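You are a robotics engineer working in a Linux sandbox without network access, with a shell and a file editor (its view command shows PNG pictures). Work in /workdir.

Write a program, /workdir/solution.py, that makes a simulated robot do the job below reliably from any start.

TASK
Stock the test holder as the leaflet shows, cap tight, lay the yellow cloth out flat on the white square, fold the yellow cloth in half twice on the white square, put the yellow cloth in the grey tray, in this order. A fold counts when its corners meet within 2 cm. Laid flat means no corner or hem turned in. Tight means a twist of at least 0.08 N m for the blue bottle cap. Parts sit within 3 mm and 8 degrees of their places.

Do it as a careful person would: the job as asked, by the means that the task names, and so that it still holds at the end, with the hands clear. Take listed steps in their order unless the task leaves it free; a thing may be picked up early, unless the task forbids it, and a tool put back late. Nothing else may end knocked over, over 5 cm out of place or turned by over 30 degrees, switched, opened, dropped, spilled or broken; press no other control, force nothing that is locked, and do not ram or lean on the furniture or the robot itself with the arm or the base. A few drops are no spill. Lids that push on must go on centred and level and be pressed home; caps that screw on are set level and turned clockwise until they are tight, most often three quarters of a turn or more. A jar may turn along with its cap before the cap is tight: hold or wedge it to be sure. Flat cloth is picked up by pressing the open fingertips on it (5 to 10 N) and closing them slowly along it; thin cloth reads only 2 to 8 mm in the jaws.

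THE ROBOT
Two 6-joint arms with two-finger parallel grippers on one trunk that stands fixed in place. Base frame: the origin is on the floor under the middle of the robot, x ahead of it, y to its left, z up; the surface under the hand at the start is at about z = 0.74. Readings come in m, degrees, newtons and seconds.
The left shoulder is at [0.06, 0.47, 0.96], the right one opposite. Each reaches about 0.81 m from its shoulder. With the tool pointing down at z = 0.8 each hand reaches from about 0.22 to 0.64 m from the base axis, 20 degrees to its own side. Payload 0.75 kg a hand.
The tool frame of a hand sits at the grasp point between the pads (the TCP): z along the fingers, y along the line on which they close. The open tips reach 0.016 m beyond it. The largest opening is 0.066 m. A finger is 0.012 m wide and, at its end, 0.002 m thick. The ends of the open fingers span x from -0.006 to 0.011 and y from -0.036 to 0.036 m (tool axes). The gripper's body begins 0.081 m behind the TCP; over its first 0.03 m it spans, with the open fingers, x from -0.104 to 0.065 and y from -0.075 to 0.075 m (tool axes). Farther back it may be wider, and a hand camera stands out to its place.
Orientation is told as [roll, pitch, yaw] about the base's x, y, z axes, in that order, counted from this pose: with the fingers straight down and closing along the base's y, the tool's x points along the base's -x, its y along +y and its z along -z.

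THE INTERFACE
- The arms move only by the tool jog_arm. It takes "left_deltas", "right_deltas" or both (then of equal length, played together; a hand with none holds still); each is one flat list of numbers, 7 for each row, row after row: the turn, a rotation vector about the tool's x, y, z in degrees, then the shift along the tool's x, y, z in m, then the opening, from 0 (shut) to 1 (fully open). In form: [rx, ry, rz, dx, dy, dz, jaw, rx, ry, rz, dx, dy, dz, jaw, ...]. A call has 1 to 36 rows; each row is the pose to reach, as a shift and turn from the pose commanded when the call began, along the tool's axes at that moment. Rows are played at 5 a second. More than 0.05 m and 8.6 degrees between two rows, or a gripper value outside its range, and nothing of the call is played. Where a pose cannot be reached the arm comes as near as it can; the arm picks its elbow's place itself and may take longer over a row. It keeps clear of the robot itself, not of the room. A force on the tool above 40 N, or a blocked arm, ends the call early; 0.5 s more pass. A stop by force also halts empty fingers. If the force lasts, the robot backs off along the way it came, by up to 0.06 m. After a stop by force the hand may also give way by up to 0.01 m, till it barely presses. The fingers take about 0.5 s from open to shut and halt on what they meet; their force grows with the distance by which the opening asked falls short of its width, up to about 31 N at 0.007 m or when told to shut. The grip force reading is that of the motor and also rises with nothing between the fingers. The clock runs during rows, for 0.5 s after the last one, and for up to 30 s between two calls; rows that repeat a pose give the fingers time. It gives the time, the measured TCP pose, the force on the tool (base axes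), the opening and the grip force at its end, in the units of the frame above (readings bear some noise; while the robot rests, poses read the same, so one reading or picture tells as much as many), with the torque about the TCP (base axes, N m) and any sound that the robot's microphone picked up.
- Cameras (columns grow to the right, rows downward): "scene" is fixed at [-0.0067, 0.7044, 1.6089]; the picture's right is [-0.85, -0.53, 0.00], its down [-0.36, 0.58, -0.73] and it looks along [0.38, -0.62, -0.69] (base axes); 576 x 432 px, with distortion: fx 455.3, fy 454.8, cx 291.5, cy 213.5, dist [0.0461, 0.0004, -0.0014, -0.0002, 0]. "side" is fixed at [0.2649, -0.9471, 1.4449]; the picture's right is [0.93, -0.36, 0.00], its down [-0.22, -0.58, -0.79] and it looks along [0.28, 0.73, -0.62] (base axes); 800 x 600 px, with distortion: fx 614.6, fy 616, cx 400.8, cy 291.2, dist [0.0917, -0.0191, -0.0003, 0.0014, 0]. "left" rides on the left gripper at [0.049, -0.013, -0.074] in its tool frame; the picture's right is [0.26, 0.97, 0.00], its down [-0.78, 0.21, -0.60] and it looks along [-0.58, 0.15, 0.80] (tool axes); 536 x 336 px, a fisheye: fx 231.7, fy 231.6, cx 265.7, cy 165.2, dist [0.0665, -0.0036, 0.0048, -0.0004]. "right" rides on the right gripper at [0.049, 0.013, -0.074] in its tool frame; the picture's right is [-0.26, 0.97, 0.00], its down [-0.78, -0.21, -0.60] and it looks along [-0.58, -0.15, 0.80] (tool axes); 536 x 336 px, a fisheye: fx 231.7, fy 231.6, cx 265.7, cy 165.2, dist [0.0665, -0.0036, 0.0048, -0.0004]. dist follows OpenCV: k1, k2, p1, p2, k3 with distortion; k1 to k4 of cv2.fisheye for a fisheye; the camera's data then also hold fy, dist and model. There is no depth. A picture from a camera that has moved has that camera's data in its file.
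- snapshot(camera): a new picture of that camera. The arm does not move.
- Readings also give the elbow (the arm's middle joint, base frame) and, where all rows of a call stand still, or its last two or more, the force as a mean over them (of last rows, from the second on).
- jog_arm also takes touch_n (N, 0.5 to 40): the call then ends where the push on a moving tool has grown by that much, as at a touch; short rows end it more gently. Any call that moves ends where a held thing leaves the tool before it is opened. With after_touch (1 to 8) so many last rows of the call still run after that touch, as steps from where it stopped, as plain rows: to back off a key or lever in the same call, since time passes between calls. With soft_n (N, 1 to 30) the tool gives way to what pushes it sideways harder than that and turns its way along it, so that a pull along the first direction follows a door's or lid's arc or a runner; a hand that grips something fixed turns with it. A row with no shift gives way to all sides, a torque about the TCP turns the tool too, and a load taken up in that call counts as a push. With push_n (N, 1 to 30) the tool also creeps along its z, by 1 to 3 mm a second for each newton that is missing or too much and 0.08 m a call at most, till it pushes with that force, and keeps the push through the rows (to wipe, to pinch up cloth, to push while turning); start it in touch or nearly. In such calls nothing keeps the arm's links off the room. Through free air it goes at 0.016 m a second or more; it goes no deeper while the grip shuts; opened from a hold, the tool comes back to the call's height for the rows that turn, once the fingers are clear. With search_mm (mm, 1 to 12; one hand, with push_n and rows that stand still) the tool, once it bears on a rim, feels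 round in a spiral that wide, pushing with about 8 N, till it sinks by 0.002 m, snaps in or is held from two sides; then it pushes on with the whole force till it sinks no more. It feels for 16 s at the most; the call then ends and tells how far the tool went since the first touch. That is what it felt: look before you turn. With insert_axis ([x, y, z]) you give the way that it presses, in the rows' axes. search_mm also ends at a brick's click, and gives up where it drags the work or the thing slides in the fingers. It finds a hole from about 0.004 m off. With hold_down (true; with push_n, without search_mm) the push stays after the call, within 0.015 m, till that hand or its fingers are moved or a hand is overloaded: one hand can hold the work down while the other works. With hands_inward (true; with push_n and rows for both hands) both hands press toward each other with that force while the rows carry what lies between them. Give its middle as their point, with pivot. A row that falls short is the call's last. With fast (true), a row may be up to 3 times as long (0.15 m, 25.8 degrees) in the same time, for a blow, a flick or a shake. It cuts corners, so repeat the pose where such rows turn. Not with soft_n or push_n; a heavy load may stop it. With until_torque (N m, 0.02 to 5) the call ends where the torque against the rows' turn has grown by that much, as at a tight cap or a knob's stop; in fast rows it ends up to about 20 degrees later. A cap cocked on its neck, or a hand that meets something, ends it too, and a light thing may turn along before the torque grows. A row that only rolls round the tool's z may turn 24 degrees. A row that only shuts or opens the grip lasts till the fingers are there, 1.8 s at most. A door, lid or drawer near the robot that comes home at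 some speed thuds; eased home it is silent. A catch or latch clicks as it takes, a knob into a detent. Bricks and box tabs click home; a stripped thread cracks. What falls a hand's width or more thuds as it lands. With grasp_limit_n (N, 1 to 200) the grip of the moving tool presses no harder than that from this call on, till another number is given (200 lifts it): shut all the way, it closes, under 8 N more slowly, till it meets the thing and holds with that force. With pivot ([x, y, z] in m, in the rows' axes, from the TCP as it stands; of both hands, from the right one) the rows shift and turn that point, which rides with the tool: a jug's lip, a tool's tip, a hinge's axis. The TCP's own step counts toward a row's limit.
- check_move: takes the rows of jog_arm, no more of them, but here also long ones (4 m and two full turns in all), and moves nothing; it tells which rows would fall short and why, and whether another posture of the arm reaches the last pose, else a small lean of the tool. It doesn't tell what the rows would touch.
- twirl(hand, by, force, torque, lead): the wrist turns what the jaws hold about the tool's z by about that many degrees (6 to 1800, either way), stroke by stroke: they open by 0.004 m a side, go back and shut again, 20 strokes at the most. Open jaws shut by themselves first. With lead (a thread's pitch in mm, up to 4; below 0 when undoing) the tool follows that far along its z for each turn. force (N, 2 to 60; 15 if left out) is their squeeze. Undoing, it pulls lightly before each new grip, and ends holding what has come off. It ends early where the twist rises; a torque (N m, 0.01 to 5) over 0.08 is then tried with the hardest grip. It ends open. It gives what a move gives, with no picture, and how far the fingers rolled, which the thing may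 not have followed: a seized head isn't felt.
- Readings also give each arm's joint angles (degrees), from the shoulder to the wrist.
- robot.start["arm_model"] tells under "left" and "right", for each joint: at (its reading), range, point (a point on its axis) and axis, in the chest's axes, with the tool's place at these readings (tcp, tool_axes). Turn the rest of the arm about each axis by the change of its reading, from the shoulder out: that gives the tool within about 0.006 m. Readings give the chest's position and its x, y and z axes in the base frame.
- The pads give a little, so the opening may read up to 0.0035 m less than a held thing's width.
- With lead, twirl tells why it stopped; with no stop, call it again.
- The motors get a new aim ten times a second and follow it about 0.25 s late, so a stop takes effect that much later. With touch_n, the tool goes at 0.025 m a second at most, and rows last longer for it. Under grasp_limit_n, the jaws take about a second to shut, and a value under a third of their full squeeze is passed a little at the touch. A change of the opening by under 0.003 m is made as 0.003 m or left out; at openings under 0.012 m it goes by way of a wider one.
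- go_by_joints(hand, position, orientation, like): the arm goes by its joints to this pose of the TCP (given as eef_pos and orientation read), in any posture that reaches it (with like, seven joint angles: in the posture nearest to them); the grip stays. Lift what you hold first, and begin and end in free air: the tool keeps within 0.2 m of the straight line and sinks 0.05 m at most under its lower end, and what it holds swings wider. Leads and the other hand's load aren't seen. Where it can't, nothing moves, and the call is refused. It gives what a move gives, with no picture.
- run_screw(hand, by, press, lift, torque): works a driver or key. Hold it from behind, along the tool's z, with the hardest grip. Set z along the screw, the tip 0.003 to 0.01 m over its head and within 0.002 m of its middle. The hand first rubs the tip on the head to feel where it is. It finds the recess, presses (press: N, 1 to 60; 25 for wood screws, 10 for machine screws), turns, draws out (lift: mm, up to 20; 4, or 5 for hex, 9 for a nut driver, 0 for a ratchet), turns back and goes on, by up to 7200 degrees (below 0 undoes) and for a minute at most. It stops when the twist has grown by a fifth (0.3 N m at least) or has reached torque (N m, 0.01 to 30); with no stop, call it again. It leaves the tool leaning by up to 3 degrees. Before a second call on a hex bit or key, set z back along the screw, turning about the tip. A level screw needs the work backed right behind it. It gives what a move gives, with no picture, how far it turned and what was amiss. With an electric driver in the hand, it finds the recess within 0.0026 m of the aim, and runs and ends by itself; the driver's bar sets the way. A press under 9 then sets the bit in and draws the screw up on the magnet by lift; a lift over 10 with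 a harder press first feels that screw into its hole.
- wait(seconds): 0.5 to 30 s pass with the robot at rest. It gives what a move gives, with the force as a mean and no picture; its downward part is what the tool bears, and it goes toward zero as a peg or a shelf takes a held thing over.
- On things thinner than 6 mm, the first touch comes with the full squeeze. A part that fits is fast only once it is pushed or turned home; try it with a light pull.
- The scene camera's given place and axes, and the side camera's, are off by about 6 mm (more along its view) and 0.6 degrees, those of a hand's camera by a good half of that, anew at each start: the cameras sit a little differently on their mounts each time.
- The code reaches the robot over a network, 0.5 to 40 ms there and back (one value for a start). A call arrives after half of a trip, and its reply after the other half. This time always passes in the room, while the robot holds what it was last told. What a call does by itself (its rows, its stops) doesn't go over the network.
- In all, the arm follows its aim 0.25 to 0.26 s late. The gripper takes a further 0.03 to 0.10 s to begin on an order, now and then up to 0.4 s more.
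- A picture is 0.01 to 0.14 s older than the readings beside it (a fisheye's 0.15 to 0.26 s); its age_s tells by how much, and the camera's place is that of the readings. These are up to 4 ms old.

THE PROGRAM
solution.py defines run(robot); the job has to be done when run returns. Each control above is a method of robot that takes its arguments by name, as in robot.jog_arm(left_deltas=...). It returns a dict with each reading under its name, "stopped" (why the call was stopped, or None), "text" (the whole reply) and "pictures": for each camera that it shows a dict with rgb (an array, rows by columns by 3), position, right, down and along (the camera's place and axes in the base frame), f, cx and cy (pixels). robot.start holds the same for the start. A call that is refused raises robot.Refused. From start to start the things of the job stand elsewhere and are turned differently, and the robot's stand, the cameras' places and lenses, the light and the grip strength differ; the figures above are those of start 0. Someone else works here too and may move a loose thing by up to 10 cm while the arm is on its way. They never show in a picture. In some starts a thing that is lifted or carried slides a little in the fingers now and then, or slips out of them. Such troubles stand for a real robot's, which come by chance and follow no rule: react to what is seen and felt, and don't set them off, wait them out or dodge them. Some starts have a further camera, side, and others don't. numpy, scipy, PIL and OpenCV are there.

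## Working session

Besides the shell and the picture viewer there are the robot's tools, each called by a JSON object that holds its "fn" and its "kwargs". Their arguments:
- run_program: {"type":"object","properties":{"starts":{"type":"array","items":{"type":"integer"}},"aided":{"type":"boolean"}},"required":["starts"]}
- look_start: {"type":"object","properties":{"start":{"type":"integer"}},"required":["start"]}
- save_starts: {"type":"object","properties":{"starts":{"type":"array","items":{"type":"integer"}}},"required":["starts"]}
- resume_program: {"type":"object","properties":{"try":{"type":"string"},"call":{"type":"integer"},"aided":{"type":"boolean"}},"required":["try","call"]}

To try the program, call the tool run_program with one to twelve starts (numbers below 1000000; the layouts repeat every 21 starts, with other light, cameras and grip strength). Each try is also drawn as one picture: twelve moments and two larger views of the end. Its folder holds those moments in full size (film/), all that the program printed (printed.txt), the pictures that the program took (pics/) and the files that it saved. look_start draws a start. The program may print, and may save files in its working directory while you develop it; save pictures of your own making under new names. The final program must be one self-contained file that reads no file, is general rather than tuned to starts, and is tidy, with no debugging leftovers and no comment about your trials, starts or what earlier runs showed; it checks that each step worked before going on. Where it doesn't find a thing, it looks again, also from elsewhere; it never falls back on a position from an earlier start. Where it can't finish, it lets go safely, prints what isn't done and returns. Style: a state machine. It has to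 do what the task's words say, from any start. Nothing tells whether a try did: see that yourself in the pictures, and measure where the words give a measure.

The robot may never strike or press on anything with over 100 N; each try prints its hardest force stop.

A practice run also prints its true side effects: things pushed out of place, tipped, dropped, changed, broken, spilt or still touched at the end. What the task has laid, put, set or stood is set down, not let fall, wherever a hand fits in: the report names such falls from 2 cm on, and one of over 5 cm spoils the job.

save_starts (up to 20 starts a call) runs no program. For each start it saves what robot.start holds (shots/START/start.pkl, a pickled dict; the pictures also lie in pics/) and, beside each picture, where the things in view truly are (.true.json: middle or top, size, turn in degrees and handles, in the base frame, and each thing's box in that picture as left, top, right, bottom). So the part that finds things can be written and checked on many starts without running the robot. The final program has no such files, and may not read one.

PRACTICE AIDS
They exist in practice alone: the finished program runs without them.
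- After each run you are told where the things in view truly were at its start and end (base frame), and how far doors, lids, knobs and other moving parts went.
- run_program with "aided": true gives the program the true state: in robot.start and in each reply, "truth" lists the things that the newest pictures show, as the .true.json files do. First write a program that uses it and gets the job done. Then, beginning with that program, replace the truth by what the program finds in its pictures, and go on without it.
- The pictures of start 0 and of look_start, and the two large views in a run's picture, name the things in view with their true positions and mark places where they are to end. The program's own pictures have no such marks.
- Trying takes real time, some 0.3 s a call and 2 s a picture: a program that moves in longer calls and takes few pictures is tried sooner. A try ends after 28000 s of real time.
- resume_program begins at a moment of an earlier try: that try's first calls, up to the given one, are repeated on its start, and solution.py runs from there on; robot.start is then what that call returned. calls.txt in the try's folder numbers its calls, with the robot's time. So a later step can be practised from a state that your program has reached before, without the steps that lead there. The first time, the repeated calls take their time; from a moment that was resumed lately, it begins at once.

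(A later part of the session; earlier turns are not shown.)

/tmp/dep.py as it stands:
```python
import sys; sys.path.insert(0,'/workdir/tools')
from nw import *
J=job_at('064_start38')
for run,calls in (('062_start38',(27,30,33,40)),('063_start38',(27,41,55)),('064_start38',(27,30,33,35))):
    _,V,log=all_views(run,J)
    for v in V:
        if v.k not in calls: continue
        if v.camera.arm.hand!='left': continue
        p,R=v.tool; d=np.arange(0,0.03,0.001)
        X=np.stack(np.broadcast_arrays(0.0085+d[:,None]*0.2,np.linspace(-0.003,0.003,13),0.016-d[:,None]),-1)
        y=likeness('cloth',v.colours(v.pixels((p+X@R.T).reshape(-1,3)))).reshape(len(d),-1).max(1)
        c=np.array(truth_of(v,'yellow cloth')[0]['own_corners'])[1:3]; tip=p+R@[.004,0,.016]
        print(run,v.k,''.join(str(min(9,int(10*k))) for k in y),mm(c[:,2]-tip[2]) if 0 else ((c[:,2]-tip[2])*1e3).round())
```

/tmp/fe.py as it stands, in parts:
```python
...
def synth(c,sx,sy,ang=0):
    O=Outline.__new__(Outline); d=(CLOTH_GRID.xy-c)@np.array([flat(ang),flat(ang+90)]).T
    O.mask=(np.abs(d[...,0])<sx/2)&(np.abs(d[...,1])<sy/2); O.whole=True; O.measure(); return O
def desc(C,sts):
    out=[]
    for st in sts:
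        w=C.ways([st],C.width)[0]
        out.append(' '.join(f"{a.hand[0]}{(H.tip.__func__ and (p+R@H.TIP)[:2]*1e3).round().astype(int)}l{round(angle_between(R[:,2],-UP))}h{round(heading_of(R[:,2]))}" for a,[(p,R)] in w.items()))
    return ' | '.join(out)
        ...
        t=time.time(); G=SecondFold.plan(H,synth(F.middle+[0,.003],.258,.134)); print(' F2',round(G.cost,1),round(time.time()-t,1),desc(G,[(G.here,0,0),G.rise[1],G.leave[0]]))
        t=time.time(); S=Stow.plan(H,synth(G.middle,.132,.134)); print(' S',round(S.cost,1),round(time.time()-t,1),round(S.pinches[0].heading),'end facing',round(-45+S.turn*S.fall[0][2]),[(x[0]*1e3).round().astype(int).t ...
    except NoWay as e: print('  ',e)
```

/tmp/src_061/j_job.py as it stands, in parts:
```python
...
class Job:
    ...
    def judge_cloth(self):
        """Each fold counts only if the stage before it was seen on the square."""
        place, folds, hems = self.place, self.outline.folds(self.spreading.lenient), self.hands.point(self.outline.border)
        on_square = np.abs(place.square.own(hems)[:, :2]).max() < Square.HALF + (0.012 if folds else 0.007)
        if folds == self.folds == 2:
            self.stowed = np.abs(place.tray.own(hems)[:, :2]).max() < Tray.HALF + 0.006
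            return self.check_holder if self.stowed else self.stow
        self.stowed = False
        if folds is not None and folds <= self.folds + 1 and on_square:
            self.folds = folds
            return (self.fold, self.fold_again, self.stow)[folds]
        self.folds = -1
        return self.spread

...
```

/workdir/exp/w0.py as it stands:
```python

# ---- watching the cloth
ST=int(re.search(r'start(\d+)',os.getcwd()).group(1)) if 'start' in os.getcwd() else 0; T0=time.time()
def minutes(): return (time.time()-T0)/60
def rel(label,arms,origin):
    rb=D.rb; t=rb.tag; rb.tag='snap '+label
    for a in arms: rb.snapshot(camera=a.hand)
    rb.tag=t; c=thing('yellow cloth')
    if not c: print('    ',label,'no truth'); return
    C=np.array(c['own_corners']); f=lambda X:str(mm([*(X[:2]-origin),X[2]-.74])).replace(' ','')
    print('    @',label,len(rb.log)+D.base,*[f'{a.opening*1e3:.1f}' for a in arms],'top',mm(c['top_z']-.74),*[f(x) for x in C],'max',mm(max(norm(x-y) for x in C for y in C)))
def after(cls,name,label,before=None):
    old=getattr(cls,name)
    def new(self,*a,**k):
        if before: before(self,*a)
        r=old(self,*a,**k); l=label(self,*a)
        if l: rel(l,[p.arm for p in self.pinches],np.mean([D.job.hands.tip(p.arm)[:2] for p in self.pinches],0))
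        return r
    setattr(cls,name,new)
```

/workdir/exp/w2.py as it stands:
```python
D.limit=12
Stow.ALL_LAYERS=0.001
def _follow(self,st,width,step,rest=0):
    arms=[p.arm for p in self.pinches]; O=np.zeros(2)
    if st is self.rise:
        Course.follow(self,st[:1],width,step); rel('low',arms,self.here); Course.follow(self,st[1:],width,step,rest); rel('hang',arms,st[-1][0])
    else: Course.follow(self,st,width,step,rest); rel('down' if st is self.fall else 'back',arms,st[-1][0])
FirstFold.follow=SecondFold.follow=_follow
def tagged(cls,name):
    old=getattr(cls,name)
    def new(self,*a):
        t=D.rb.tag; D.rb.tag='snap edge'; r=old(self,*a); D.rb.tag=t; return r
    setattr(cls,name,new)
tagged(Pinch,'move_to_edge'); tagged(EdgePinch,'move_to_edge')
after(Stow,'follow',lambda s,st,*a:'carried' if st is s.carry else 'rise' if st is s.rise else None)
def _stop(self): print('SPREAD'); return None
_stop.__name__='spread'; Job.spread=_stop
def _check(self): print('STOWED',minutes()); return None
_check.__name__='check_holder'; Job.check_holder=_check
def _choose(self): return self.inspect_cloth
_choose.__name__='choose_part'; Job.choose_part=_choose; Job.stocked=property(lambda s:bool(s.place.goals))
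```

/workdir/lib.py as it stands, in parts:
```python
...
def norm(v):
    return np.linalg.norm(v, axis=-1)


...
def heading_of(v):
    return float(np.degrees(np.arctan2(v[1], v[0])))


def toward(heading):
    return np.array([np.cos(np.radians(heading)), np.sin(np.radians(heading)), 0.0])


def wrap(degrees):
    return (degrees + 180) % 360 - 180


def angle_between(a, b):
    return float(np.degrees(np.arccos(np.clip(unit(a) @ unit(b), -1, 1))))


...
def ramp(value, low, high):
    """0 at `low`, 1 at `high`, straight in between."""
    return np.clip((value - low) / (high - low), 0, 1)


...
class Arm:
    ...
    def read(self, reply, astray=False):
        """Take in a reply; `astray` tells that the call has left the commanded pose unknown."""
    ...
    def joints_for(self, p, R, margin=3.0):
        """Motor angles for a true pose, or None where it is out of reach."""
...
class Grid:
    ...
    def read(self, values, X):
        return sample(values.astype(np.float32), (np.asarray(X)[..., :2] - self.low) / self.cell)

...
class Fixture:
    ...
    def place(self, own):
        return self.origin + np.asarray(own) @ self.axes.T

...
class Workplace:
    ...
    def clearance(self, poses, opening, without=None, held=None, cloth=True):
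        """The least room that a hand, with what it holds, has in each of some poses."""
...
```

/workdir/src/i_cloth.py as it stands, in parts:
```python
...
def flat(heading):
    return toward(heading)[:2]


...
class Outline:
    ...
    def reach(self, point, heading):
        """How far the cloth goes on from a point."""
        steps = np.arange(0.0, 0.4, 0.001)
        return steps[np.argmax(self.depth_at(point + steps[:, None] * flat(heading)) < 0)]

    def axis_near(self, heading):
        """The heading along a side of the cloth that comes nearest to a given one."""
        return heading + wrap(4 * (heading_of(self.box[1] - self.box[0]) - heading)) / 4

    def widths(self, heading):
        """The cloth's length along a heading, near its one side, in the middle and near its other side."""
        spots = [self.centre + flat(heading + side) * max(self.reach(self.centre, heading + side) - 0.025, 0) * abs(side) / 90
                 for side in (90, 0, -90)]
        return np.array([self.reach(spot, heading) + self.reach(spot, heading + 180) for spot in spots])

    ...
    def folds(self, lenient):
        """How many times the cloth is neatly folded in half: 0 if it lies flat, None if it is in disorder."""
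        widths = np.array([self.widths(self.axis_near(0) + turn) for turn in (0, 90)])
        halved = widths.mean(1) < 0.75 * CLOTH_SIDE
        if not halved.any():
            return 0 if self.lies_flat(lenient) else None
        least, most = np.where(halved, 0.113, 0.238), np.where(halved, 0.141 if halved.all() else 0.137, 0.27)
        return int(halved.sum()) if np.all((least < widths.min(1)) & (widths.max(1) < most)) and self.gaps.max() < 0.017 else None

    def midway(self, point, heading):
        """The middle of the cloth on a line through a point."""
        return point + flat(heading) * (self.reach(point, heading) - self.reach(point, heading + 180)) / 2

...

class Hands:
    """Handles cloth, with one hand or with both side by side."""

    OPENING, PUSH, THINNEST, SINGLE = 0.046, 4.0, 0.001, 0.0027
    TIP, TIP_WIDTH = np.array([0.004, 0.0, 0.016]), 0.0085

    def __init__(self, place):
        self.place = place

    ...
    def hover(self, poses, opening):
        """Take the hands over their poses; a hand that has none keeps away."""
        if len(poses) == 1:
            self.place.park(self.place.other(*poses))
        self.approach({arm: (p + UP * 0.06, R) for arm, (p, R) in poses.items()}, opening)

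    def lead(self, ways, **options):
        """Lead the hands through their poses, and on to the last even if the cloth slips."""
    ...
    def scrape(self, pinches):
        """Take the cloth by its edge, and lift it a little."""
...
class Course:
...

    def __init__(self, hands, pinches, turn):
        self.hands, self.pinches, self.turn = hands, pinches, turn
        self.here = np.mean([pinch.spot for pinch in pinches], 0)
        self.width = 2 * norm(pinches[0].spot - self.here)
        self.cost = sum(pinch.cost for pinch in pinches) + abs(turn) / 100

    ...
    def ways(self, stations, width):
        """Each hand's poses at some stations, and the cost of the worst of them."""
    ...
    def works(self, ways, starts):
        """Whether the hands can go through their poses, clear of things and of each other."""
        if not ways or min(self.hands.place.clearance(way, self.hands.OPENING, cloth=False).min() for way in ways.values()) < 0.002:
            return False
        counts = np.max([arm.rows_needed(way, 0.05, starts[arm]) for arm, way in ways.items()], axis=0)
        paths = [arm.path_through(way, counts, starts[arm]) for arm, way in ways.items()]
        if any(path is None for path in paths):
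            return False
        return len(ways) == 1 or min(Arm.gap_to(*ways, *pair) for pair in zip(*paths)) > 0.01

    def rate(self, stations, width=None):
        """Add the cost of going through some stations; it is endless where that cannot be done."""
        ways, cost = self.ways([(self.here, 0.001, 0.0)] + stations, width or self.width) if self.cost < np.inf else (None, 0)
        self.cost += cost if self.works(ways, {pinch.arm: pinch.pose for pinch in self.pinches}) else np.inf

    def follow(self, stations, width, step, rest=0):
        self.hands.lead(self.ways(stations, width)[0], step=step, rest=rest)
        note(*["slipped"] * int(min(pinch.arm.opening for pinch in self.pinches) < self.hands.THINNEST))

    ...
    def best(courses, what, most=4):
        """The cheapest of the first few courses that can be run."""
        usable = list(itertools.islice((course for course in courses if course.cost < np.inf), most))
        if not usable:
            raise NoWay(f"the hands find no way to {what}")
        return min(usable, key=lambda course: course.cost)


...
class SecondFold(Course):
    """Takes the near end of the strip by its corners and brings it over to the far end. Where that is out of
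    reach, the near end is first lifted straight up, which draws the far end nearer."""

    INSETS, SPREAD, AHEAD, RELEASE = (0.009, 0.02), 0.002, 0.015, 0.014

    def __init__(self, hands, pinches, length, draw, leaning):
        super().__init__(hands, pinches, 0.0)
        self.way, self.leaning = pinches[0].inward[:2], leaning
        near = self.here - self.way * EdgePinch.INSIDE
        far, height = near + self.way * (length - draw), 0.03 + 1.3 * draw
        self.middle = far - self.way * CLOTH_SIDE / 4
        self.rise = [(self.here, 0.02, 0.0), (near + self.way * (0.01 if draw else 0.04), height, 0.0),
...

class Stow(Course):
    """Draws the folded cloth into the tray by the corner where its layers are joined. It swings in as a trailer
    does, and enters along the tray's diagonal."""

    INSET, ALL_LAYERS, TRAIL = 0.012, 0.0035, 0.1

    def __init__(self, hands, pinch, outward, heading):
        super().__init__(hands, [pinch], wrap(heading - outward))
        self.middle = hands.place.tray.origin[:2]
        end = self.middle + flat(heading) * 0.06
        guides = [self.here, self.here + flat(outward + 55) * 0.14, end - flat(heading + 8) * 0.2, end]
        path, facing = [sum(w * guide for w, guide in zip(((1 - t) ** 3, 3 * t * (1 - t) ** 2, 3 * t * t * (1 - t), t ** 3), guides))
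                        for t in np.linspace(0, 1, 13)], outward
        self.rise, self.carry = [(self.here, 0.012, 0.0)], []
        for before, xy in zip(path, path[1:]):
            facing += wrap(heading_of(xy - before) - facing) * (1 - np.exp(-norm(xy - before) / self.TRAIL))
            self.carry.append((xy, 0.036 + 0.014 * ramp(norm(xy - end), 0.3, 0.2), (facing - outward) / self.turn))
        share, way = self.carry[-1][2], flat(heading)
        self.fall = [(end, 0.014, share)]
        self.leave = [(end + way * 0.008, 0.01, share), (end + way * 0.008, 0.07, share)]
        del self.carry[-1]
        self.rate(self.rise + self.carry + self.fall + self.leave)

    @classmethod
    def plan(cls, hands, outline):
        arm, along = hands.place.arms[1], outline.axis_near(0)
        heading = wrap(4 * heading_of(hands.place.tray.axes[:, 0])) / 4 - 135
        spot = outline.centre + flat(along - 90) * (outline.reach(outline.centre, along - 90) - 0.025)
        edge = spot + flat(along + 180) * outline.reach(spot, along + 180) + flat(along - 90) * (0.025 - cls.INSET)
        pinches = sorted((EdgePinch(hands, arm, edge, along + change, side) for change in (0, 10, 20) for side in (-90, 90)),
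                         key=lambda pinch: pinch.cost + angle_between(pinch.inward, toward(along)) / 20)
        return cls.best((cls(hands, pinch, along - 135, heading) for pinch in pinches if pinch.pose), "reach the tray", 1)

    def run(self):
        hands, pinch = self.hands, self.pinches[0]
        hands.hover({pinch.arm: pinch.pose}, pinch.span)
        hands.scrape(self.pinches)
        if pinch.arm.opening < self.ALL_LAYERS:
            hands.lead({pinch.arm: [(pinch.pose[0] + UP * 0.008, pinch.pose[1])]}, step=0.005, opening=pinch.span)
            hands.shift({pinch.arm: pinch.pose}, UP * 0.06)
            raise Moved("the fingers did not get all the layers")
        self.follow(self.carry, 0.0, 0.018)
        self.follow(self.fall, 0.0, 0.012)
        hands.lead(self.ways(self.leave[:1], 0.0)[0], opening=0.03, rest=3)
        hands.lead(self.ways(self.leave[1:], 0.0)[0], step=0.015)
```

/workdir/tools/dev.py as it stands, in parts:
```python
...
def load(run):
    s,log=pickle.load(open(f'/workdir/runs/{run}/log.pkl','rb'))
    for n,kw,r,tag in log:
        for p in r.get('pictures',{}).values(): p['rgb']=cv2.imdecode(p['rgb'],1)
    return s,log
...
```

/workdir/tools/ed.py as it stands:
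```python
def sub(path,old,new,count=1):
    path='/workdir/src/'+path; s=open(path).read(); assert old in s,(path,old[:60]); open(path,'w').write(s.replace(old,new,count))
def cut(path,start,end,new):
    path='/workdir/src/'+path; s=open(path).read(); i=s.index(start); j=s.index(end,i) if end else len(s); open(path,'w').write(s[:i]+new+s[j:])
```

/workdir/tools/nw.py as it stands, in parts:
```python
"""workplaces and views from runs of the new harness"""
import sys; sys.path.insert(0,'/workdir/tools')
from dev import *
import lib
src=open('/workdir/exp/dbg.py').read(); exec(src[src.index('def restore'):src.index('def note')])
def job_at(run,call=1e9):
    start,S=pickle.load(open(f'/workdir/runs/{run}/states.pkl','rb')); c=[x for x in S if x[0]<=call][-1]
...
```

```bash
cd /workdir; grep -n "def likeness" -B14 -A14 src/*.py | cut -d- -f3- | head -50; sed -i "s/y=likeness('cloth',v.colours(v.pixels((p+X@R.T).reshape(-1,3))))/y=(v.colours(v.pixels((p+X@R.T).reshape(-1,3)))@[.5,.5,-1]\/100)/" /tmp/dep.py; python3 /tmp/dep.py
```

```text
# ---------------------------------------------------------------- colours and shapes

src/d_shapes.py:5:def likeness(colour, rgb):
    """How much balanced colours look like a named one, from 0 to 1."""
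    red, green, blue = np.moveaxis(np.log(rgb + 8), -1, 0)
    r, b, light = red - green, blue - green, green - np.log(136.0)
    neutral = lambda: ramp(r, -0.42, -0.25) * ramp(r, 0.4, 0.25) * ramp(b, -0.42, -0.28) * ramp(b, 0.35, 0.2)
    return {
        "bench": lambda: ramp(r, -0.22, -0.36) * ramp(b, 0.0, -0.12) * ramp(b, -0.62, -0.48) * ramp(light, -1.2, -0.9),
        "green": lambda: ramp(r, -0.5, -0.75) * ramp(b, -0.2, -0.4),
        "yellow": lambda: ramp(r, -0.45, -0.25) * ramp(r, 0.5, 0.35) * ramp(b - r, -0.1, -0.3),
        "cloth": lambda: ramp(r, -0.3, -0.1) * ramp(r, 0.65, 0.5) * ramp(b - r, -0.15, -0.35),
        "orange": lambda: ramp(r, 0.2, 0.4),
        "blue": lambda: ramp(b, 0.1, 0.3) * ramp(r, -0.1, -0.3),
        "white": lambda: neutral() * ramp(light, -0.9, -0.5),
        "black": lambda: ramp(r, -0.4, -0.25) * ramp(b, 0.35, 0.2) * ramp(light, -0.6, -0.9),
        "glass": lambda: ramp(b, -0.2, -0.08) * ramp(b, 0.35, 0.2) * ramp(light, -0.7, -0.4),
062_start38 27 777777777777767777777766656666 [21. 11.]
062_start38 30 666666666666566555555555555555 [18.  8.]
062_start38 33 777888888998887776655555666666 [23. 12.]
062_start38 40 555566676665555556666666666655 [22. 11.]
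063_start38 27 986655544433333222222221112111 [5. 2.]
063_start38 41 999887777777777777887777787766 [16. 14.]
063_start38 55 999988877778777777777776677666 [17. -2.]
064_start38 27 888889888888877777776766666666 [15. 14.]
064_start38 30 999999989988998887777777777766 [16. 13.]
064_start38 33 988889888888888888777777777777 [16. 13.]
064_start38 35 988888888887776666665555544444 [17. 14.]
```

```bash
cd /workdir; cat > /tmp/lay.py <<'EOF'
import sys,glob; sys.path.insert(0,'/workdir/tools')
from nw import *
seen={}
for d in sorted(glob.glob('/workdir/runs/04[3-9]_*'))+sorted(glob.glob('/workdir/runs/05[0-5]_*')):
    run=os.path.basename(d); st=int(run.split('start')[1])
    if st%21 in seen: continue
    try: J=job_at(run)
    except Exception: continue
    W=J.place; seen[st%21]=run; T=W.tray.origin[:2]
    print(st%21,run,'sq',(W.square.origin[:2]*1e3).round(),'tray',(T*1e3).round(),round(wrap(4*heading_of(W.tray.axes[:,0]))/4),'holder-tray',((W.holder.origin[:2]-T)*1e3).round(),round(heading_of(W.holder.axes[:,0])))
EOF
python3 /tmp/lay.py | sort -n; grep -n "class Holder" -A22 src/e_scene.py;  grep -n "class Tray" -A22 src/e_scene.py; grep -n "def room_at" -A22 src/f_room.py
```

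```text
136:class Holder(Fixture):
137-    """The test holder: a plate with a socket for each part (x, y, the rim's middle radius and height, in mm)."""
138-
139-    HALF_X, HALF_Y, PLATE, WALL, CAP_HEIGHT = 0.038, 0.08, 0.006, 0.003, 0.0615
140-    REACH, YAWS, FLIPS = 0.11, range(-90, 90, 6), [0, 180]
141-    SOCKETS = [(BOTTLE, 6.7, 52.0, 19.5, 28), (LOUPE, 12.4, 3.8, 16.5, 18), (BRUSH, -23.8, 4.2, 7.5, 34),
142-               (CELL, -16.0, -29.9, 9.5, 26), (CELL, 15.9, -46.2, 9.5, 26), (CELL, -16.1, -63.9, 9.5, 26)]
143-    TUBES = [Shape("socket", [(0, 0, None), (0, r + 1.5, None), (h, r + 1.5, None), (h, 0)]) for *_, r, h in SOCKETS]
144-
145-    @classmethod
146-    def pattern(cls, x, y):
147-        out = np.maximum(x - cls.HALF_X, y - cls.HALF_Y)
148-        return (out < 0) * 1.0 - ((out > 0.004) & (out < 0.016))
149-
150-    @property
151-    def tubes(self):
152-        return [Body(tube, self.place([x / 1000, y / 1000, 0.0])) for tube, (_, x, y, _, _) in zip(self.TUBES, self.SOCKETS)]
153-
154-    def stock(self):
155-        """The parts as they sit when the holder is stocked, in the leaflet's order."""
156-        bottle, *others = [Body(socket[0], tube.at(self.PLATE)) for socket, tube in zip(self.SOCKETS, self.tubes)]
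157-        return [bottle, Body(CAP, bottle.at(self.CAP_HEIGHT)), *others]
158-
114:class Tray(Fixture):
115-    """The grey tray."""
116-
117-    HALF, WALL, HEIGHT, FLOOR = 0.0875, 0.004, 0.022, 0.003
118-    REACH, YAWS, FLIPS = 0.15, range(-45, 45, 5), [0]
119-
120-    @classmethod
121-    def pattern(cls, x, y):
122-        out = np.maximum(x, y) - cls.HALF
123-        return (out < 0) * 1.0 - ((out > 0.003) & (out < 0.015))
124-
125-    def lines(self, view, others):
126-        points, tangents = self.border(self.HALF - self.WALL / 2, self.HALF - self.WALL / 2, self.HEIGHT)
127-        seen = view.sees(points)
128-        return [(points[seen], tangents[seen], self.WALL)]
129-
130-    def distance(self, X):
131-        x, y, z = np.moveaxis(self.own(X), -1, 0)
132-        off = np.abs(np.maximum(np.abs(x), np.abs(y)) - self.HALF + self.WALL / 2) - self.WALL / 2
133-        return np.maximum(off, z - self.HEIGHT)
134-
135-
136-class Holder(Fixture):
37:    def room_at(self, X, without=None, cloth=True):
38-        """How far points lie from everything but the bench top itself."""
39-        heights = BENCH_GRID.read(np.maximum(self.clutter, self.heap * cloth), X)
40-        room = np.where(heights > 0.002, X[..., 2] - self.bench - heights, 0.1)
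41-        low, high = X.reshape(-1, 3).min(0) - 0.08, X.reshape(-1, 3).max(0) + 0.08
42-        near = [body for body in self.bodies(without) if np.all((low < body.middle) & (body.middle < high))]
43-        for thing in near + [fixture for fixture in (self.holder, self.tray) if fixture]:
44-            room = np.minimum(room, thing.distance(X))
45-        return room
46-
47-    def clearance(self, poses, opening, without=None, held=None, cloth=True):
48-        """The least room that a hand, with what it holds, has in each of some poses."""
49-        points, margins = hand_points(opening)
50-        if held:
51-            points, margins = np.vstack([points, held.skin]), np.r_[margins, np.full(len(held.skin), 0.004)]
52-        X = points @ np.array([R.T for _, R in poses]) + np.array([p for p, _ in poses])[:, None]
53-        over_bench = np.where(margins > 0, X[..., 2] - self.bench + 0.004, 0.1)
54-        return (np.minimum(self.room_at(X, without, cloth), over_bench) - margins).min(1)
55-
56-    def travel(self, arm, pose, held=None, opening=None, least_rise=0.0):
57-        """Take a hand to a pose, going over whatever is in the way."""
58-        here, goal = arm.pose, arm.joints_for(*pose, margin=0.0)
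59-        if goal is None:Traceback (most recent call last):
  File "/tmp/lay.py", line 5, in <module>
    run=os.path.basename(d); st=int(run.split('start')[1])
        ^^
NameError: name 'os' is not defined. Did you forget to import 'os'?
```

View /workdir/start0/pics/000_side.png

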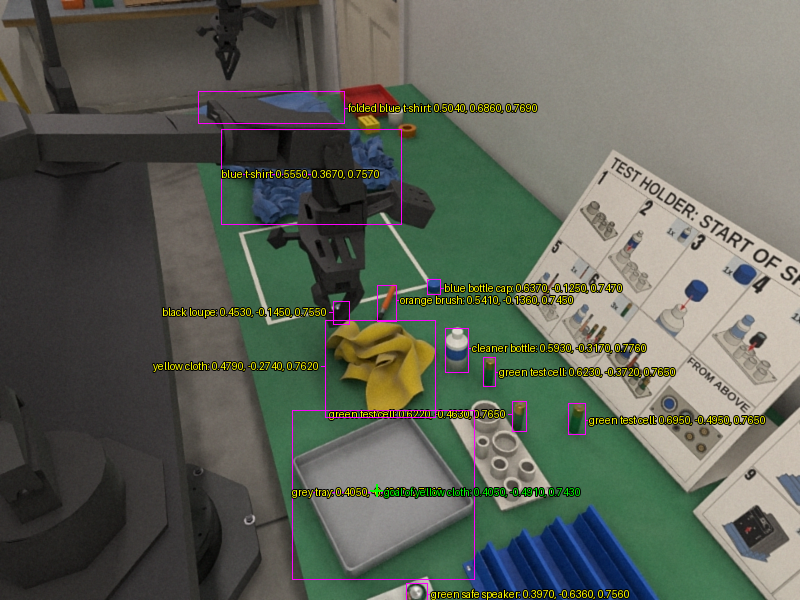

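```bash
cd /workdir; sed -i 's/import sys,glob;/import sys,glob,os;/' /tmp/lay.py; python3 /tmp/lay.py | sort -n; python3 - <<'EOF'
import sys; sys.path.insert(0,'/workdir/tools')
from ed import *
f='i_cloth.py'
sub(f,'INSETS, SPREAD, AHEAD, RELEASE = (0.009, 0.02), 0.002, 0.015, 0.014','INSETS, SPREAD, AHEAD, RELEASE = (0.009, 0.02), 0.002, 0.022, 0.012')
sub(f,'class Hands:','''class FoldPinch(EdgePinch):
    """Takes all layers at a fold, which is thicker than a hem and spreads when it is pressed."""

    OUTSIDE, INSIDE, DROP = 0.012, 0.028, 0.003


class Hands:''')
cut(f,'class Stow(Course):',None,'''class Stow(Course):
    """Draws the folded cloth into the tray by the corner where its layers are joined. It follows as a trailer
    does, and swings in from the robot's side, away from the holder, till it lies along the tray's diagonal."""

    INSET, TRAIL, LEAD = 0.012, 0.11, 0.075

    def __init__(self, hands, pinch, outward, heading):
        super().__init__(hands, [pinch], wrap(heading - outward))
        self.middle = hands.place.tray.origin[:2]
        end, facing = self.middle + flat(heading - 4) * self.LEAD, outward
        guides = [self.here, self.here + flat(outward + 10) * 0.15, end - flat(heading + 18) * 0.2, end]
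        path = [sum(w * guide for w, guide in zip(((1 - t) ** 3, 3 * t * (1 - t) ** 2, 3 * t * t * (1 - t), t ** 3), guides))
                for t in np.linspace(0, 1, 15)]
        self.carry = [(self.here, 0.02, 0.0)]
        for before, xy in zip(path, path[1:]):
            facing += wrap(heading_of(xy - before) - facing) * (1 - np.exp(-norm(xy - before) / self.TRAIL))
            height = 0.036 + 0.018 * ramp(norm(xy - end), 0.3, 0.22) * ramp(norm(xy - end), 0.03, 0.1)
            self.carry.append((xy, height, (facing - outward) / self.turn))
        share = self.carry.pop()[2]
        self.carry.append((end, 0.02, share))
        self.leave = [(end, 0.02, share), (end, 0.07, share)]
        self.rate(self.carry + self.leave)

    @classmethod
    def plan(cls, hands, outline):
        arm, along = hands.place.arms[1], outline.axis_near(0)
        heading = wrap(4 * heading_of(hands.place.tray.axes[:, 0])) / 4 - 45
        spot = outline.centre + flat(along + 180) * (outline.reach(outline.centre, along + 180) - 0.02)
        spot = spot + flat(along - 90) * (outline.reach(spot, along - 90) - cls.INSET)
        edge = spot + flat(along + 180) * outline.reach(spot, along + 180)
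        pinches = sorted((FoldPinch(hands, arm, edge, along + change, side) for change in (15, 0, 30) for side in (-90, 90)),
                         key=lambda pinch: pinch.cost + angle_between(pinch.inward, toward(along + 15)) / 20)
        return cls.best((cls(hands, pinch, along - 135, heading) for pinch in pinches if pinch.pose), "reach the tray", 1)

    def run(self):
        hands, pinch = self.hands, self.pinches[0]
        hands.hover({pinch.arm: pinch.pose}, pinch.span)
        hands.scrape(self.pinches)
        self.follow(self.carry, 0.0, 0.016)
        hands.lead(self.ways(self.leave[:1], 0.0)[0], opening=0.022, rest=3)
        hands.lead(self.ways(self.leave[1:], 0.0)[0], step=0.015)
''')
EOF
sed -i "s/round(-45+S.turn\*S.fall\[0\]\[2\]),\[(x\[0\]\*1e3).round().astype(int).tolist() for x in S.carry\[::2\]\],desc(S,\[S.rise\[0\],S.leave\[0\]\])/[[*((x[0]-S.middle)*1e3).round().astype(int).tolist(),round(-135+S.turn*x[2])] for x in S.carry[::2]],desc(S,[S.carry[0],S.leave[0]])/" /tmp/fe.py
sed -i "s/after(Stow,'follow',.*/def _sf(self,st,w,step):\n    for part in (st[:1],st[1:8],st[8:11],st[11:13],st[13:]): Course.follow(self,part,w,step); rel('carry',[self.pinches[0].arm],part[-1][0])\nStow.follow=_sf/" exp/w2.py
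python3 tools/build.py dev exp/w0.py exp/w2.py;  python3 /tmp/fe.py 045_start0  045_start1 045_start11 048_start38
```

```text
0 045_start0 sq [480.  43.] tray [ 403. -488.] 9 holder-tray [169.  -3.] 1
1 045_start1 sq [439. 285.] tray [ 360. -228.] 1 holder-tray [162. -24.] 0
2 045_start2 sq [493.  97.] tray [ 425. -446.] 6 holder-tray [166.   9.] 1
5 046_start89 sq [439.  88.] tray [ 357. -459.] -3 holder-tray [169.  12.] 0
6 045_start6 sq [438.  87.] tray [ 366. -439.] -12 holder-tray [157. -10.] 0
8 045_start8 sq [440. 185.] tray [ 367. -344.] 0 holder-tray [156.  -6.] 0
10 045_start10 sq [440. 190.] tray [ 368. -345.] 0 holder-tray [160.   0.] 0
11 045_start11 sq [436. 192.] tray [ 361. -336.] 2 holder-tray [167.  -7.] 1
13 045_start13 sq [439.  91.] tray [ 364. -453.] -2 holder-tray [166.  10.] 0
15 045_start15 sq [433. 289.] tray [ 367. -237.] -6 holder-tray [155.  -8.] 0
16 045_start16 sq [443. 136.] tray [ 368. -380.] 4 holder-tray [159. -19.] 0
17 046_start38 sq [427.  96.] tray [ 339. -454.] -1 holder-tray [183.  12.] 1
18 045_start18 sq [435.  92.] tray [ 352. -411.] 2 holder-tray [176. -31.] 1
20 045_start20 sq [438.  95.] tray [ 353. -414.] 4 holder-tray [180. -27.] 1
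== 045_start0 sq [0.48 0.04] aim [0.48 0.04] tray [ 0.4  -0.49] 9
 F1 2.8 1.8 [90, 90] over -149 l[587 227]l16h-25 r[343 227]l52h68 | l[587  41]l39h0 r[343  41]l33h61
 F2 3.5 1.0 l[360 167]l9h-90 r[360  60]l43h90 | l[344 167]l13h-90 r[344  60]l43h90 | l[564 167]l9h-90 r[564  60]l49h46
   the hands find no way to reach the tray
== 045_start1 sq [0.44 0.28] aim [0.42 0.26] tray [ 0.36 -0.23] 1
 F1 4.8 4.6 [-90, 82] over 12 l[556 273]l16h-22 r[312 273]l60h71 | l[556 122]l15h0 r[312 122]l33h67
 F2 3.5 3.7 l[330 247]l7h-90 r[330 140]l43h90 | l[314 247]l14h-90 r[314 140]l44h90 | l[454 247]l11h-90 r[454 140]l45h57
   the hands find no way to reach the tray
== 045_start11 sq [0.44 0.19] aim [0.44 0.19] tray [ 0.36 -0.34] 2
 F1 2.7 0.8 [90, 90] over -8 l[553 235]l16h-25 r[309 235]l50h71 | l[553  49]l27h0 r[309  49]l33h64
 F2 3.3 0.9 l[328 175]l9h-90 r[328  68]l43h90 | l[342 175]l13h-90 r[342  68]l43h90 | l[552 175]l11h-90 r[552  68]l47h48
   the hands find no way to reach the tray
== 048_start38 sq [0.43 0.1 ] aim [0.43 0.09] tray [ 0.34 -0.45] -1
 F1 2.9 2.0 [90, 90] over -95 l[545 227]l16h-27 r[301 227]l48h71 | l[545  41]l27h0 r[301  41]l33h65
 F2 3.6 0.7 l[320 167]l5h-90 r[320  60]l43h90 | l[334 167]l11h-90 r[334  60]l43h90 | l[544 167]l11h-90 r[544  60]l43h48
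   the hands find no way to reach the tray
```

```bash
cd /workdir; cat > /tmp/fe4.py <<'EOF'
exec(open('/tmp/fe.py').read().split('for run in')[0])
J=job_at(sys.argv[1]); W=J.place; H=J.hands; W.heap[:]=0; W.loose=[]; L,R=W.arms
c=np.array(eval(sys.argv[2])); O=synth(c,.132,.134)
for side in (-90,90):
    p=FoldPinch(H,R,c+[-.066,-.055],15,side); print(side,p.cost)
    if not p.pose: continue
    S=Stow(H,p,-135,wrap(4 * heading_of(W.tray.axes[:, 0])) / 4 - 45); print(S.cost)
    for st in S.carry+S.leave:
        w=S.ways([st],0)[0]
        print(((st[0]-S.middle)*1e3).round(),round(st[1]*1e3),round(-135+S.turn*st[2]),None if not w else (desc(S,[st]),round(W.clearance(w[R],.046,cloth=False)[0]*1e3),np.degrees(R.joints_for(*w[R][0])).round()))
print(np.degrees(R.chain.limits).round().T)
EOF
python3 /tmp/fe4.py 048_start38 "(.498,.12)"
```

```text
-90 0.24146454872654638
inf
[120. 526.] 20 -135 None
[100. 496.] 36 -132 ('r[440  42]l17h53', 92, array([ 52.,  58.,  49.,   1.,  56., 125.]))
[ 79. 460.] 36 -128 ('r[419   6]l15h53', 92, array([ 52.,  49.,  65.,   1.,  50., 121.]))
[ 58. 419.] 36 -124 ('r[397 -35]l15h52', 92, array([ 51.,  41.,  82.,   1.,  42., 116.]))
[ 37. 373.] 36 -121 ('r[376 -81]l15h51', 92, array([ 50.,  34.,  97.,   1.,  35., 111.]))
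[ 17. 324.] 36 -118 ('r[ 357 -129]l13h49', 92, array([ 48.,  28., 108.,   1.,  31., 106.]))
[ -0. 274.] 36 -114 ('r[ 339 -180]l9h46', 92, array([ 45.,  23., 116.,   1.,  32., 100.]))
[-15. 223.] 39 -111 ('r[ 325 -231]l6h42', 79, array([ 41.,  18., 124.,   1.,  32.,  93.]))
[-25. 173.] 49 -107 ('r[ 314 -281]l5h37', 50, array([ 35.,  11., 132.,   1.,  32.,  84.]))
[-30. 124.] 54 -103 ('r[ 309 -330]l5h29', 30, array([ 28.,   7., 137.,   1.,  31.,  72.]))
[-30.  78.] 54 -99 ('r[ 309 -376]l5h21', 30, array([ 19.,   4., 141.,   1.,  30.,  59.]))
[-23.  35.] 54 -93 ('r[ 317 -419]l3h11', 32, array([ 10.,   5., 140.,   1.,  32.,  44.]))
[-8. -2.] 49 -85 ('r[ 332 -456]l3h3', 50, array([  2.,   7., 139.,   1.,  31.,  28.]))
[ 16. -33.] 39 -76 ('r[ 355 -487]l4h-3', 23, array([ -4.,  12., 134.,   1.,  30.,  12.]))
[ 49. -57.] 20 -63 ('r[ 388 -511]l3h-3', 2, array([ -8.,  19., 126.,   1.,  31.,  -4.]))
[ 49. -57.] 20 -63 ('r[ 388 -511]l3h-3', 2, array([ -8.,  19., 126.,   1.,  31.,  -4.]))
[ 49. -57.] 70 -63 ('r[ 388 -511]l10h-7', 47, array([ -8.,   8., 131.,   1.,  31.,  -3.]))
90 0.21911375804870237
inf
[120. 526.] 20 -135 None
[100. 496.] 36 -132 ('r[440  42]l17h53', 92, array([ 53.,  59.,  46.,   1.,  57., -54.]))
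[ 79. 460.] 36 -128 ('r[419   6]l15h53', 92, array([ 53.,  50.,  64.,   1.,  51., -58.]))
[ 58. 419.] 36 -124 ('r[397 -35]l15h52', 92, array([ 52.,  42.,  81.,   1.,  42., -63.]))
[ 37. 373.] 36 -121 ('r[376 -81]l15h51', 92, array([ 51.,  34.,  96.,   1.,  35., -67.]))
[ 17. 324.] 36 -118 ('r[ 357 -129]l13h49', 92, array([ 49.,  28., 107.,   1.,  32., -72.]))
[ -0. 274.] 36 -114 ('r[ 339 -180]l9h46', 92, array([ 46.,  23., 116.,   1.,  32., -78.]))
[-15. 223.] 39 -111 ('r[ 325 -231]l6h42', 80, array([ 42.,  18., 124.,   1.,  32., -86.]))
[-25. 173.] 49 -107 ('r[ 314 -281]l5h37', 53, array([ 37.,  11., 132.,   1.,  31., -95.]))
[-30. 124.] 54 -103 ('r[ 309 -330]l5h29', 30, array([  29.,    6.,  138.,    1.,   31., -106.]))
[-30.  78.] 54 -99 ('r[ 309 -376]l3h21', 30, array([  21.,    5.,  140.,    1.,   32., -120.]))
[-23.  35.] 54 -93 ('r[ 317 -419]l3h11', 32, array([  11.,    4.,  142.,    1.,   31., -135.]))
[-8. -2.] 49 -85 ('r[ 332 -456]l3h3', 49, array([   3.,    6.,  140.,    1.,   30., -151.]))
[ 16. -33.] 39 -76 ('r[ 355 -487]l2h-3', 23, array([  -4.,   12.,  135.,    1.,   32., -167.]))
[ 49. -57.] 20 -63 ('r[ 388 -511]l15h-3', 2, array([ -9.,  15., 138.,   7.,  12., 170.]))
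[ 49. -57.] 20 -63 ('r[ 388 -511]l15h-3', 2, array([ -9.,  15., 138.,   7.,  12., 170.]))
[ 49. -57.] 70 -63 None
[[-175. -104.    2. -175. -105. -175.]
 [ 175.   70.  178.  175.  126.  175.]]
```

```bash
cd /workdir; python3 - <<'EOF'
import sys; sys.path.insert(0,'/workdir/tools')
from ed import *
f='i_cloth.py'
sub(f,'''    def __init__(self, hands, pinches, turn):
        self.hands, self.pinches, self.turn = hands, pinches, turn''','''    OPENING = Hands.OPENING

    def __init__(self, hands, pinches, turn):
        self.hands, self.pinches, self.turn = hands, pinches, turn''')
sub(f,'clearance(way, self.hands.OPENING, cloth=False)','clearance(way, self.OPENING, cloth=False)')
sub(f,'INSET, TRAIL, LEAD = 0.012, 0.11, 0.075','INSET, TRAIL, LEAD, OPENING = 0.015, 0.11, 0.075, 0.02')
sub(f,'''self.here + flat(outward + 10) * 0.15, end - flat(heading + 18) * 0.2, end]''','''self.here + flat(outward + 5) * 0.17, end - flat(heading + 20) * 0.25, end]''')
sub(f,'''        self.rate(self.carry + self.leave)

''','''        self.rate(self.carry + self.leave)

    def is_level(self, pinch, height, share):
        return height < 0.01

''')
cut(f,'''        spot = outline.centre + flat(along + 180) * (outline.reach(outline.centre, along + 180) - 0.02)
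        spot = spot + flat(along - 90) * (outline.reach(spot, along - 90) - cls.INSET)''','''        return cls.best((cls(hands, pinch, along - 135''','''        spot = outline.centre + flat(along + 180) * (outline.reach(outline.centre, along + 180) - FoldPinch.INSIDE)
        spot = spot + flat(along - 90) * (outline.reach(spot, along - 90) - cls.INSET)
        spot = spot + flat(along + 180) * (outline.reach(spot, along + 180) - FoldPinch.INSIDE)
        pinches = [FoldPinch(hands, arm, spot - flat(inward) * FoldPinch.INSIDE, inward, side)
                   for inward in along + np.array([0, -15, -30]) for side in (90, -90)]
''')
sub(f,'opening=0.022, rest=3)','opening=self.OPENING, rest=3)')
EOF
python3 tools/build.py dev exp/w0.py exp/w2.py;  python3 /tmp/fe.py 045_start0  045_start1 045_start11 045_start6 048_start38 | grep -v " F[12]"
```

```text
== 045_start0 sq [0.48 0.04] aim [0.48 0.04] tray [ 0.4  -0.49] 9
 S 1.8 0.4 -90 end facing [[69, 549, -135], [22, 479, -129], [-23, 386, -121], [-57, 281, -112], [-73, 175, -103], [-64, 78, -92], [-23, 0, -75], [57, -48, -48]] r[472  61]l25h52 | r[ 460 -536]l9h-9
== 045_start1 sq [0.44 0.28] aim [0.42 0.26] tray [ 0.36 -0.23] 1
 S 1.4 0.3 90 end facing [[2, 369, -135], [-42, 309, -131], [-76, 245, -124], [-97, 179, -116], [-99, 113, -105], [-78, 50, -89], [-30, -7, -69], [50, -56, -47]] r[362 141]l29h64 | r[ 411 -283]l7h28
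== 045_start11 sq [0.44 0.19] aim [0.44 0.19] tray [ 0.36 -0.34] 2
 S 1.5 0.3 90 end facing [[99, 405, -135], [50, 344, -132], [1, 274, -128], [-38, 200, -122], [-61, 126, -114], [-59, 56, -102], [-24, -6, -81], [51, -55, -54]] r[460  69]l27h53 | r[ 413 -391]l5h13
== 045_start6 sq [0.44 0.09] aim [0.44 0.08] tray [ 0.37 -0.44] -12
 S 1.3 0.3 90 end facing [[94, 500, -135], [46, 436, -131], [0, 357, -125], [-38, 270, -118], [-59, 179, -109], [-59, 89, -98], [-29, 6, -82], [37, -65, -61]] r[460  61]l25h53 | r[ 403 -505]l3h-6
== 048_start38 sq [0.43 0.1 ] aim [0.43 0.09] tray [ 0.34 -0.45] -1
 S 1.5 0.4 -90 end facing [[113, 515, -135], [63, 448, -130], [13, 363, -124], [-29, 269, -118], [-55, 172, -110], [-56, 81, -98], [-25, 2, -81], [49, -57, -56]] r[452  61]l21h54 | r[ 388 -511]l3h-7
```

```bash
cd /workdir; python3 - <<'EOF'
import sys; sys.path.insert(0,'/workdir/tools')
from ed import *
f='i_cloth.py'
sub(f,'''self.here + flat(outward + 5) * 0.17, end - flat(heading + 20) * 0.25, end]''','''self.here + flat(outward + 15) * 0.28 * run, end - flat(heading + 20) * min(0.23, 0.6 * run), end]''')
sub(f,'''        guides = [self.here, self''','''        run = norm(end - self.here)
        guides = [self.here, self''')
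sub(f,'arm, along = hands.place.arms[1], outline.axis_near(0)','arm, along = hands.place.arms[1], outline.axis_near(25)')
cut(f,'        least, most = np.where(halved, 0.113','    def midway','''        least, most = np.where(halved, 0.113, 0.238), np.where(halved, 0.147 if halved.all() else 0.137, 0.27)
        square = self.gaps.max() < (0.022 if halved.all() else 0.017)
        return int(halved.sum()) if square and np.all((least < widths.min(1)) & (widths.max(1) < most)) else None

    def is_quarter(self):
        """Whether the cloth has kept the size and, roughly, the shape of a quarter."""
        return 0.2 < self.share < 0.32 and self.sides.max() < 0.165

''')
sub('j_job.py','        if folds == self.folds == 2:','        if self.folds == 2 and self.outline.is_quarter():')
EOF
python3 tools/build.py dev exp/w0.py exp/w2.py;  python3 /tmp/fe.py 045_start0  045_start1 045_start11 045_start6 048_start38 | grep -v " F[12]"; python3 -c "
import pickle; print([x[:3] for x in pickle.load(open('/workdir/runs/064_start38/states.pkl','rb'))[1]])"
```

```text
== 045_start0 sq [0.48 0.04] aim [0.48 0.04] tray [ 0.4  -0.49] 9
 S 1.8 0.5 -90 end facing [[69, 549, -135], [31, 474, -125], [-8, 378, -117], [-40, 273, -110], [-57, 168, -103], [-52, 73, -93], [-16, -3, -77], [57, -48, -51]] r[472  61]l25h52 | r[ 460 -536]l9h-9
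== 045_start1 sq [0.44 0.28] aim [0.42 0.26] tray [ 0.36 -0.23] 1
 S 1.4 0.3 90 end facing [[2, 369, -135], [-25, 317, -128], [-52, 255, -121], [-70, 187, -113], [-76, 118, -104], [-62, 51, -92], [-22, -8, -74], [50, -56, -51]] r[362 141]l29h64 | r[ 411 -283]l7h28
== 045_start11 sq [0.44 0.19] aim [0.44 0.19] tray [ 0.36 -0.34] 2
 S 1.5 0.3 90 end facing [[99, 405, -135], [65, 349, -129], [24, 280, -125], [-14, 205, -120], [-39, 128, -114], [-43, 56, -103], [-16, -7, -86], [51, -55, -58]] r[460  69]l27h53 | r[ 413 -391]l5h13
== 045_start6 sq [0.44 0.09] aim [0.44 0.08] tray [ 0.37 -0.44] -12
 S 1.3 0.3 90 end facing [[94, 500, -135], [56, 433, -127], [15, 352, -121], [-20, 263, -116], [-43, 172, -109], [-47, 83, -99], [-22, 2, -85], [37, -65, -64]] r[460  61]l25h53 | r[ 403 -505]l3h-6
== 048_start38 sq [0.43 0.1 ] aim [0.43 0.09] tray [ 0.34 -0.45] -1
 S 1.3 0.6 75 end facing [[113, 515, -135], [73, 444, -127], [28, 358, -121], [-12, 262, -116], [-39, 166, -109], [-44, 75, -100], [-17, -1, -84], [49, -57, -59]] r[452  61]l23h54 | r[ 388 -511]l3h-7
[(236, 383.4, 'inspect_cloth'), (273, 430.1, 'inspect_cloth')]
```

{"fn": "resume_program", "kwargs": {"try": "064_start38", "call": 273, "aided": true}}

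```text
start 38: the program ran to its end; ended at 627 s after 155 calls; force stops 2, the hardest at 48 N; side effects: none; picture: runs/065_start38/film.png
truly, at the start (base frame, m): cleaner bottle middle [0.572, -0.107, 0.776], turned 79.0 degrees; black loupe middle [0.518, -0.3, 0.755], turned -3.0 degrees; orange brush middle [0.579, -0.196, 0.745], turned -164.0 degrees; green test cell middle [0.571, -0.294, 0.765], turned 42.0 degrees; green test cell middle [0.657, -0.187, 0.765], turned -159.0 degrees; green test cell middle [0.662, -0.395, 0.765], turned -113.0 degrees; blue bottle cap middle [0.62, -0.387, 0.747], turned -159.0 degrees; yellow cloth middle [0.33, -0.18, 0.76], its own corners [[0.309, -0.111, 0.741], [0.261, -0.184, 0.741], [0.305, -0.255, 0.741], [0.412, -0.165, 0.74]], 26% lying open; white square top [0.435, 0.09, 0.74], turned -90.0 degrees; grey tray top [0.341, -0.456, 0.743], turned -91.0 degrees; grey tray middle [0.341, -0.456, 0.751], turned -91.0 degrees; green safe speaker middle [0.347, -0.586, 0.756], turned -90.0 degrees; silver power switch middle [0.305, -0.586, 0.757], turned -90.0 degrees; green safe speaker middle [0.347, -0.622, 0.756], turned -90.0 degrees; silver power switch middle [0.305, -0.622, 0.757], turned -90.0 degrees; white parts board middle [0.325, -0.64, 0.747], turned -90.0 degrees
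truly, at the end (base frame, m): cleaner bottle middle [0.572, -0.107, 0.776], turned 79.0 degrees; black loupe middle [0.518, -0.3, 0.755], turned -3.0 degrees; orange brush middle [0.579, -0.196, 0.745], turned -164.0 degrees; green test cell middle [0.571, -0.294, 0.765], turned 42.0 degrees; green test cell middle [0.657, -0.187, 0.765], turned -159.0 degrees; green test cell middle [0.662, -0.395, 0.765], turned -113.0 degrees; blue bottle cap middle [0.62, -0.387, 0.747], turned -159.0 degrees; yellow cloth middle [0.342, -0.471, 0.748], its own corners [[0.28, -0.413, 0.748], [0.289, -0.405, 0.747], [0.288, -0.416, 0.75], [0.281, -0.415, 0.747]], 26% lying open; white square top [0.435, 0.09, 0.74], turned -90.0 degrees; grey tray top [0.342, -0.456, 0.743], turned -91.0 degrees; silver power switch middle [0.305, -0.658, 0.757], turned -90.0 degrees; silver power switch middle [0.305, -0.622, 0.757], turned -90.0 degrees; silver power switch middle [0.305, -0.694, 0.757], turned -90.0 degrees; silver power switch middle [0.305, -0.586, 0.757], turned -90.0 degrees; green safe speaker middle [0.347, -0.658, 0.756], turned -90.0 degrees; green safe speaker middle [0.347, -0.622, 0.756], turned -90.0 degrees
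```

```bash
cd /workdir; cat runs/065_start38/out.txt; python3 tools/cz.py 4 0.13 4 065_start38:99; cp view/b.png /tmp/c.png; python3 tools/sn.py 065_start38 4 lr :8 0.13; python3 -c "
import cv2,numpy as np
a,b=cv2.imread('/workdir/view/b.png'),cv2.imread('/tmp/c.png'); cv2.imwrite('/workdir/view/b.png',np.vstack([a,b]))"
```

```text
RESUMED /workdir/runs/064_start38/states.pkl inspect_cloth
286 446.1 CLOTH 2 0.27  [498, 120] 0 [132, 132, 132] [142, 127, 121] gaps [4, 10, 16, 4] sq 139 tray 648 
    true open 0.26 top 22 d3 [3, 9, 9, 12, 16, 17] dxy [3, 9, 9, 10, 16, 17] z [4, 2, 7, 3]
      tray [-0.504 -0.688 -0.18 ]
   Stow 1.5 [('r', [462, 66], 90)] turn 89 way 
      closing stopped [('stopped in row 14 (right hand): the force on the tool passed its limit at 40 N (the readings are from after the stop); the commanded pose is now the measured one', 0.0074)]
stow: the right arm was stopped in row 14 (right hand): the force on the tool passed its limit at 40 N (the readings are from after the stop); the commanded pose is now the measured one
FAULT 299 [('r', 'stopped in row 14 (right hand): the force on the tool passed its limit')]
316 484.2 CLOTH 2 0.25  [496, 122] 0 [129, 127, 123] [135, 119, 121] gaps [4, 6, 20, 4] sq 135 tray 649 
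    true open 0.26 top 19 d3 [3, 10, 10, 11, 16, 17] dxy [3, 9, 10, 10, 16, 17] z [4, 1, 6, 3]
      tray [ 0.134  0.115 -0.204]
   Stow 1.6 [('r', [464, 74], 90)] turn 89 way 
      shut [-1.336  2.102  6.051]
      scraped [('r', 0.0027)]
    @ carry 332 2.7 top 42 [95,103,4] [109,93,1] [101,92,5] [92,101,2] max 19
    @ carry 334 2.7 top 64 [69,113,4] [85,104,1] [76,101,5] [67,111,3] max 19
    @ carry 336 2.7 top 78 [34,120,4] [52,115,1] [44,110,5] [32,118,3] max 20
    @ carry 338 2.7 top 75 [18,111,43] [36,108,40] [28,104,42] [16,109,40] max 20
    @ carry 340 2.7 top 45 [-77,107,7] [-61,117,5] [-68,110,10] [-77,105,6] max 20
348 536.3 CLOTH 2 0.26  [362, -463] -8 [138, 136, 137] [132, 127, 118] gaps [4, 18, 3, 13] sq 633 tray 101 
    true open 0.25 top 35 d3 [4, 7, 8, 14, 17, 19] dxy [3, 7, 7, 13, 17, 19] z [9, 7, 11, 7]
   Stow 1.9 [('r', [316, -507], 82)] turn 97 way 
      closing stopped [('stopped in row 9 (right hand): the force on the tool passed its limit at 48 N (the readings are from after the stop); the commanded pose is now the measured one', 0.03)]
stow: the right arm was stopped in row 9 (right hand): the force on the tool passed its limit at 48 N (the readings are from after the stop); the commanded pose is now the measured one
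FAULT 418 [('r', 'stopped in row 9 (right hand): the force on the tool passed its limit ')]
428 627.1 CLOTH 2 0.26  [342, -466] 0 [137, 135, 130] [125, 123, 123] gaps [6, 7, 6, 7] sq 624 tray 74 
    true open 0.26 top 26 d3 [2, 8, 9, 11, 12, 13] dxy [2, 7, 9, 11, 12, 13] z [8, 7, 10, 7]
STOWED 10.414566481113434
END 428 627.1
```

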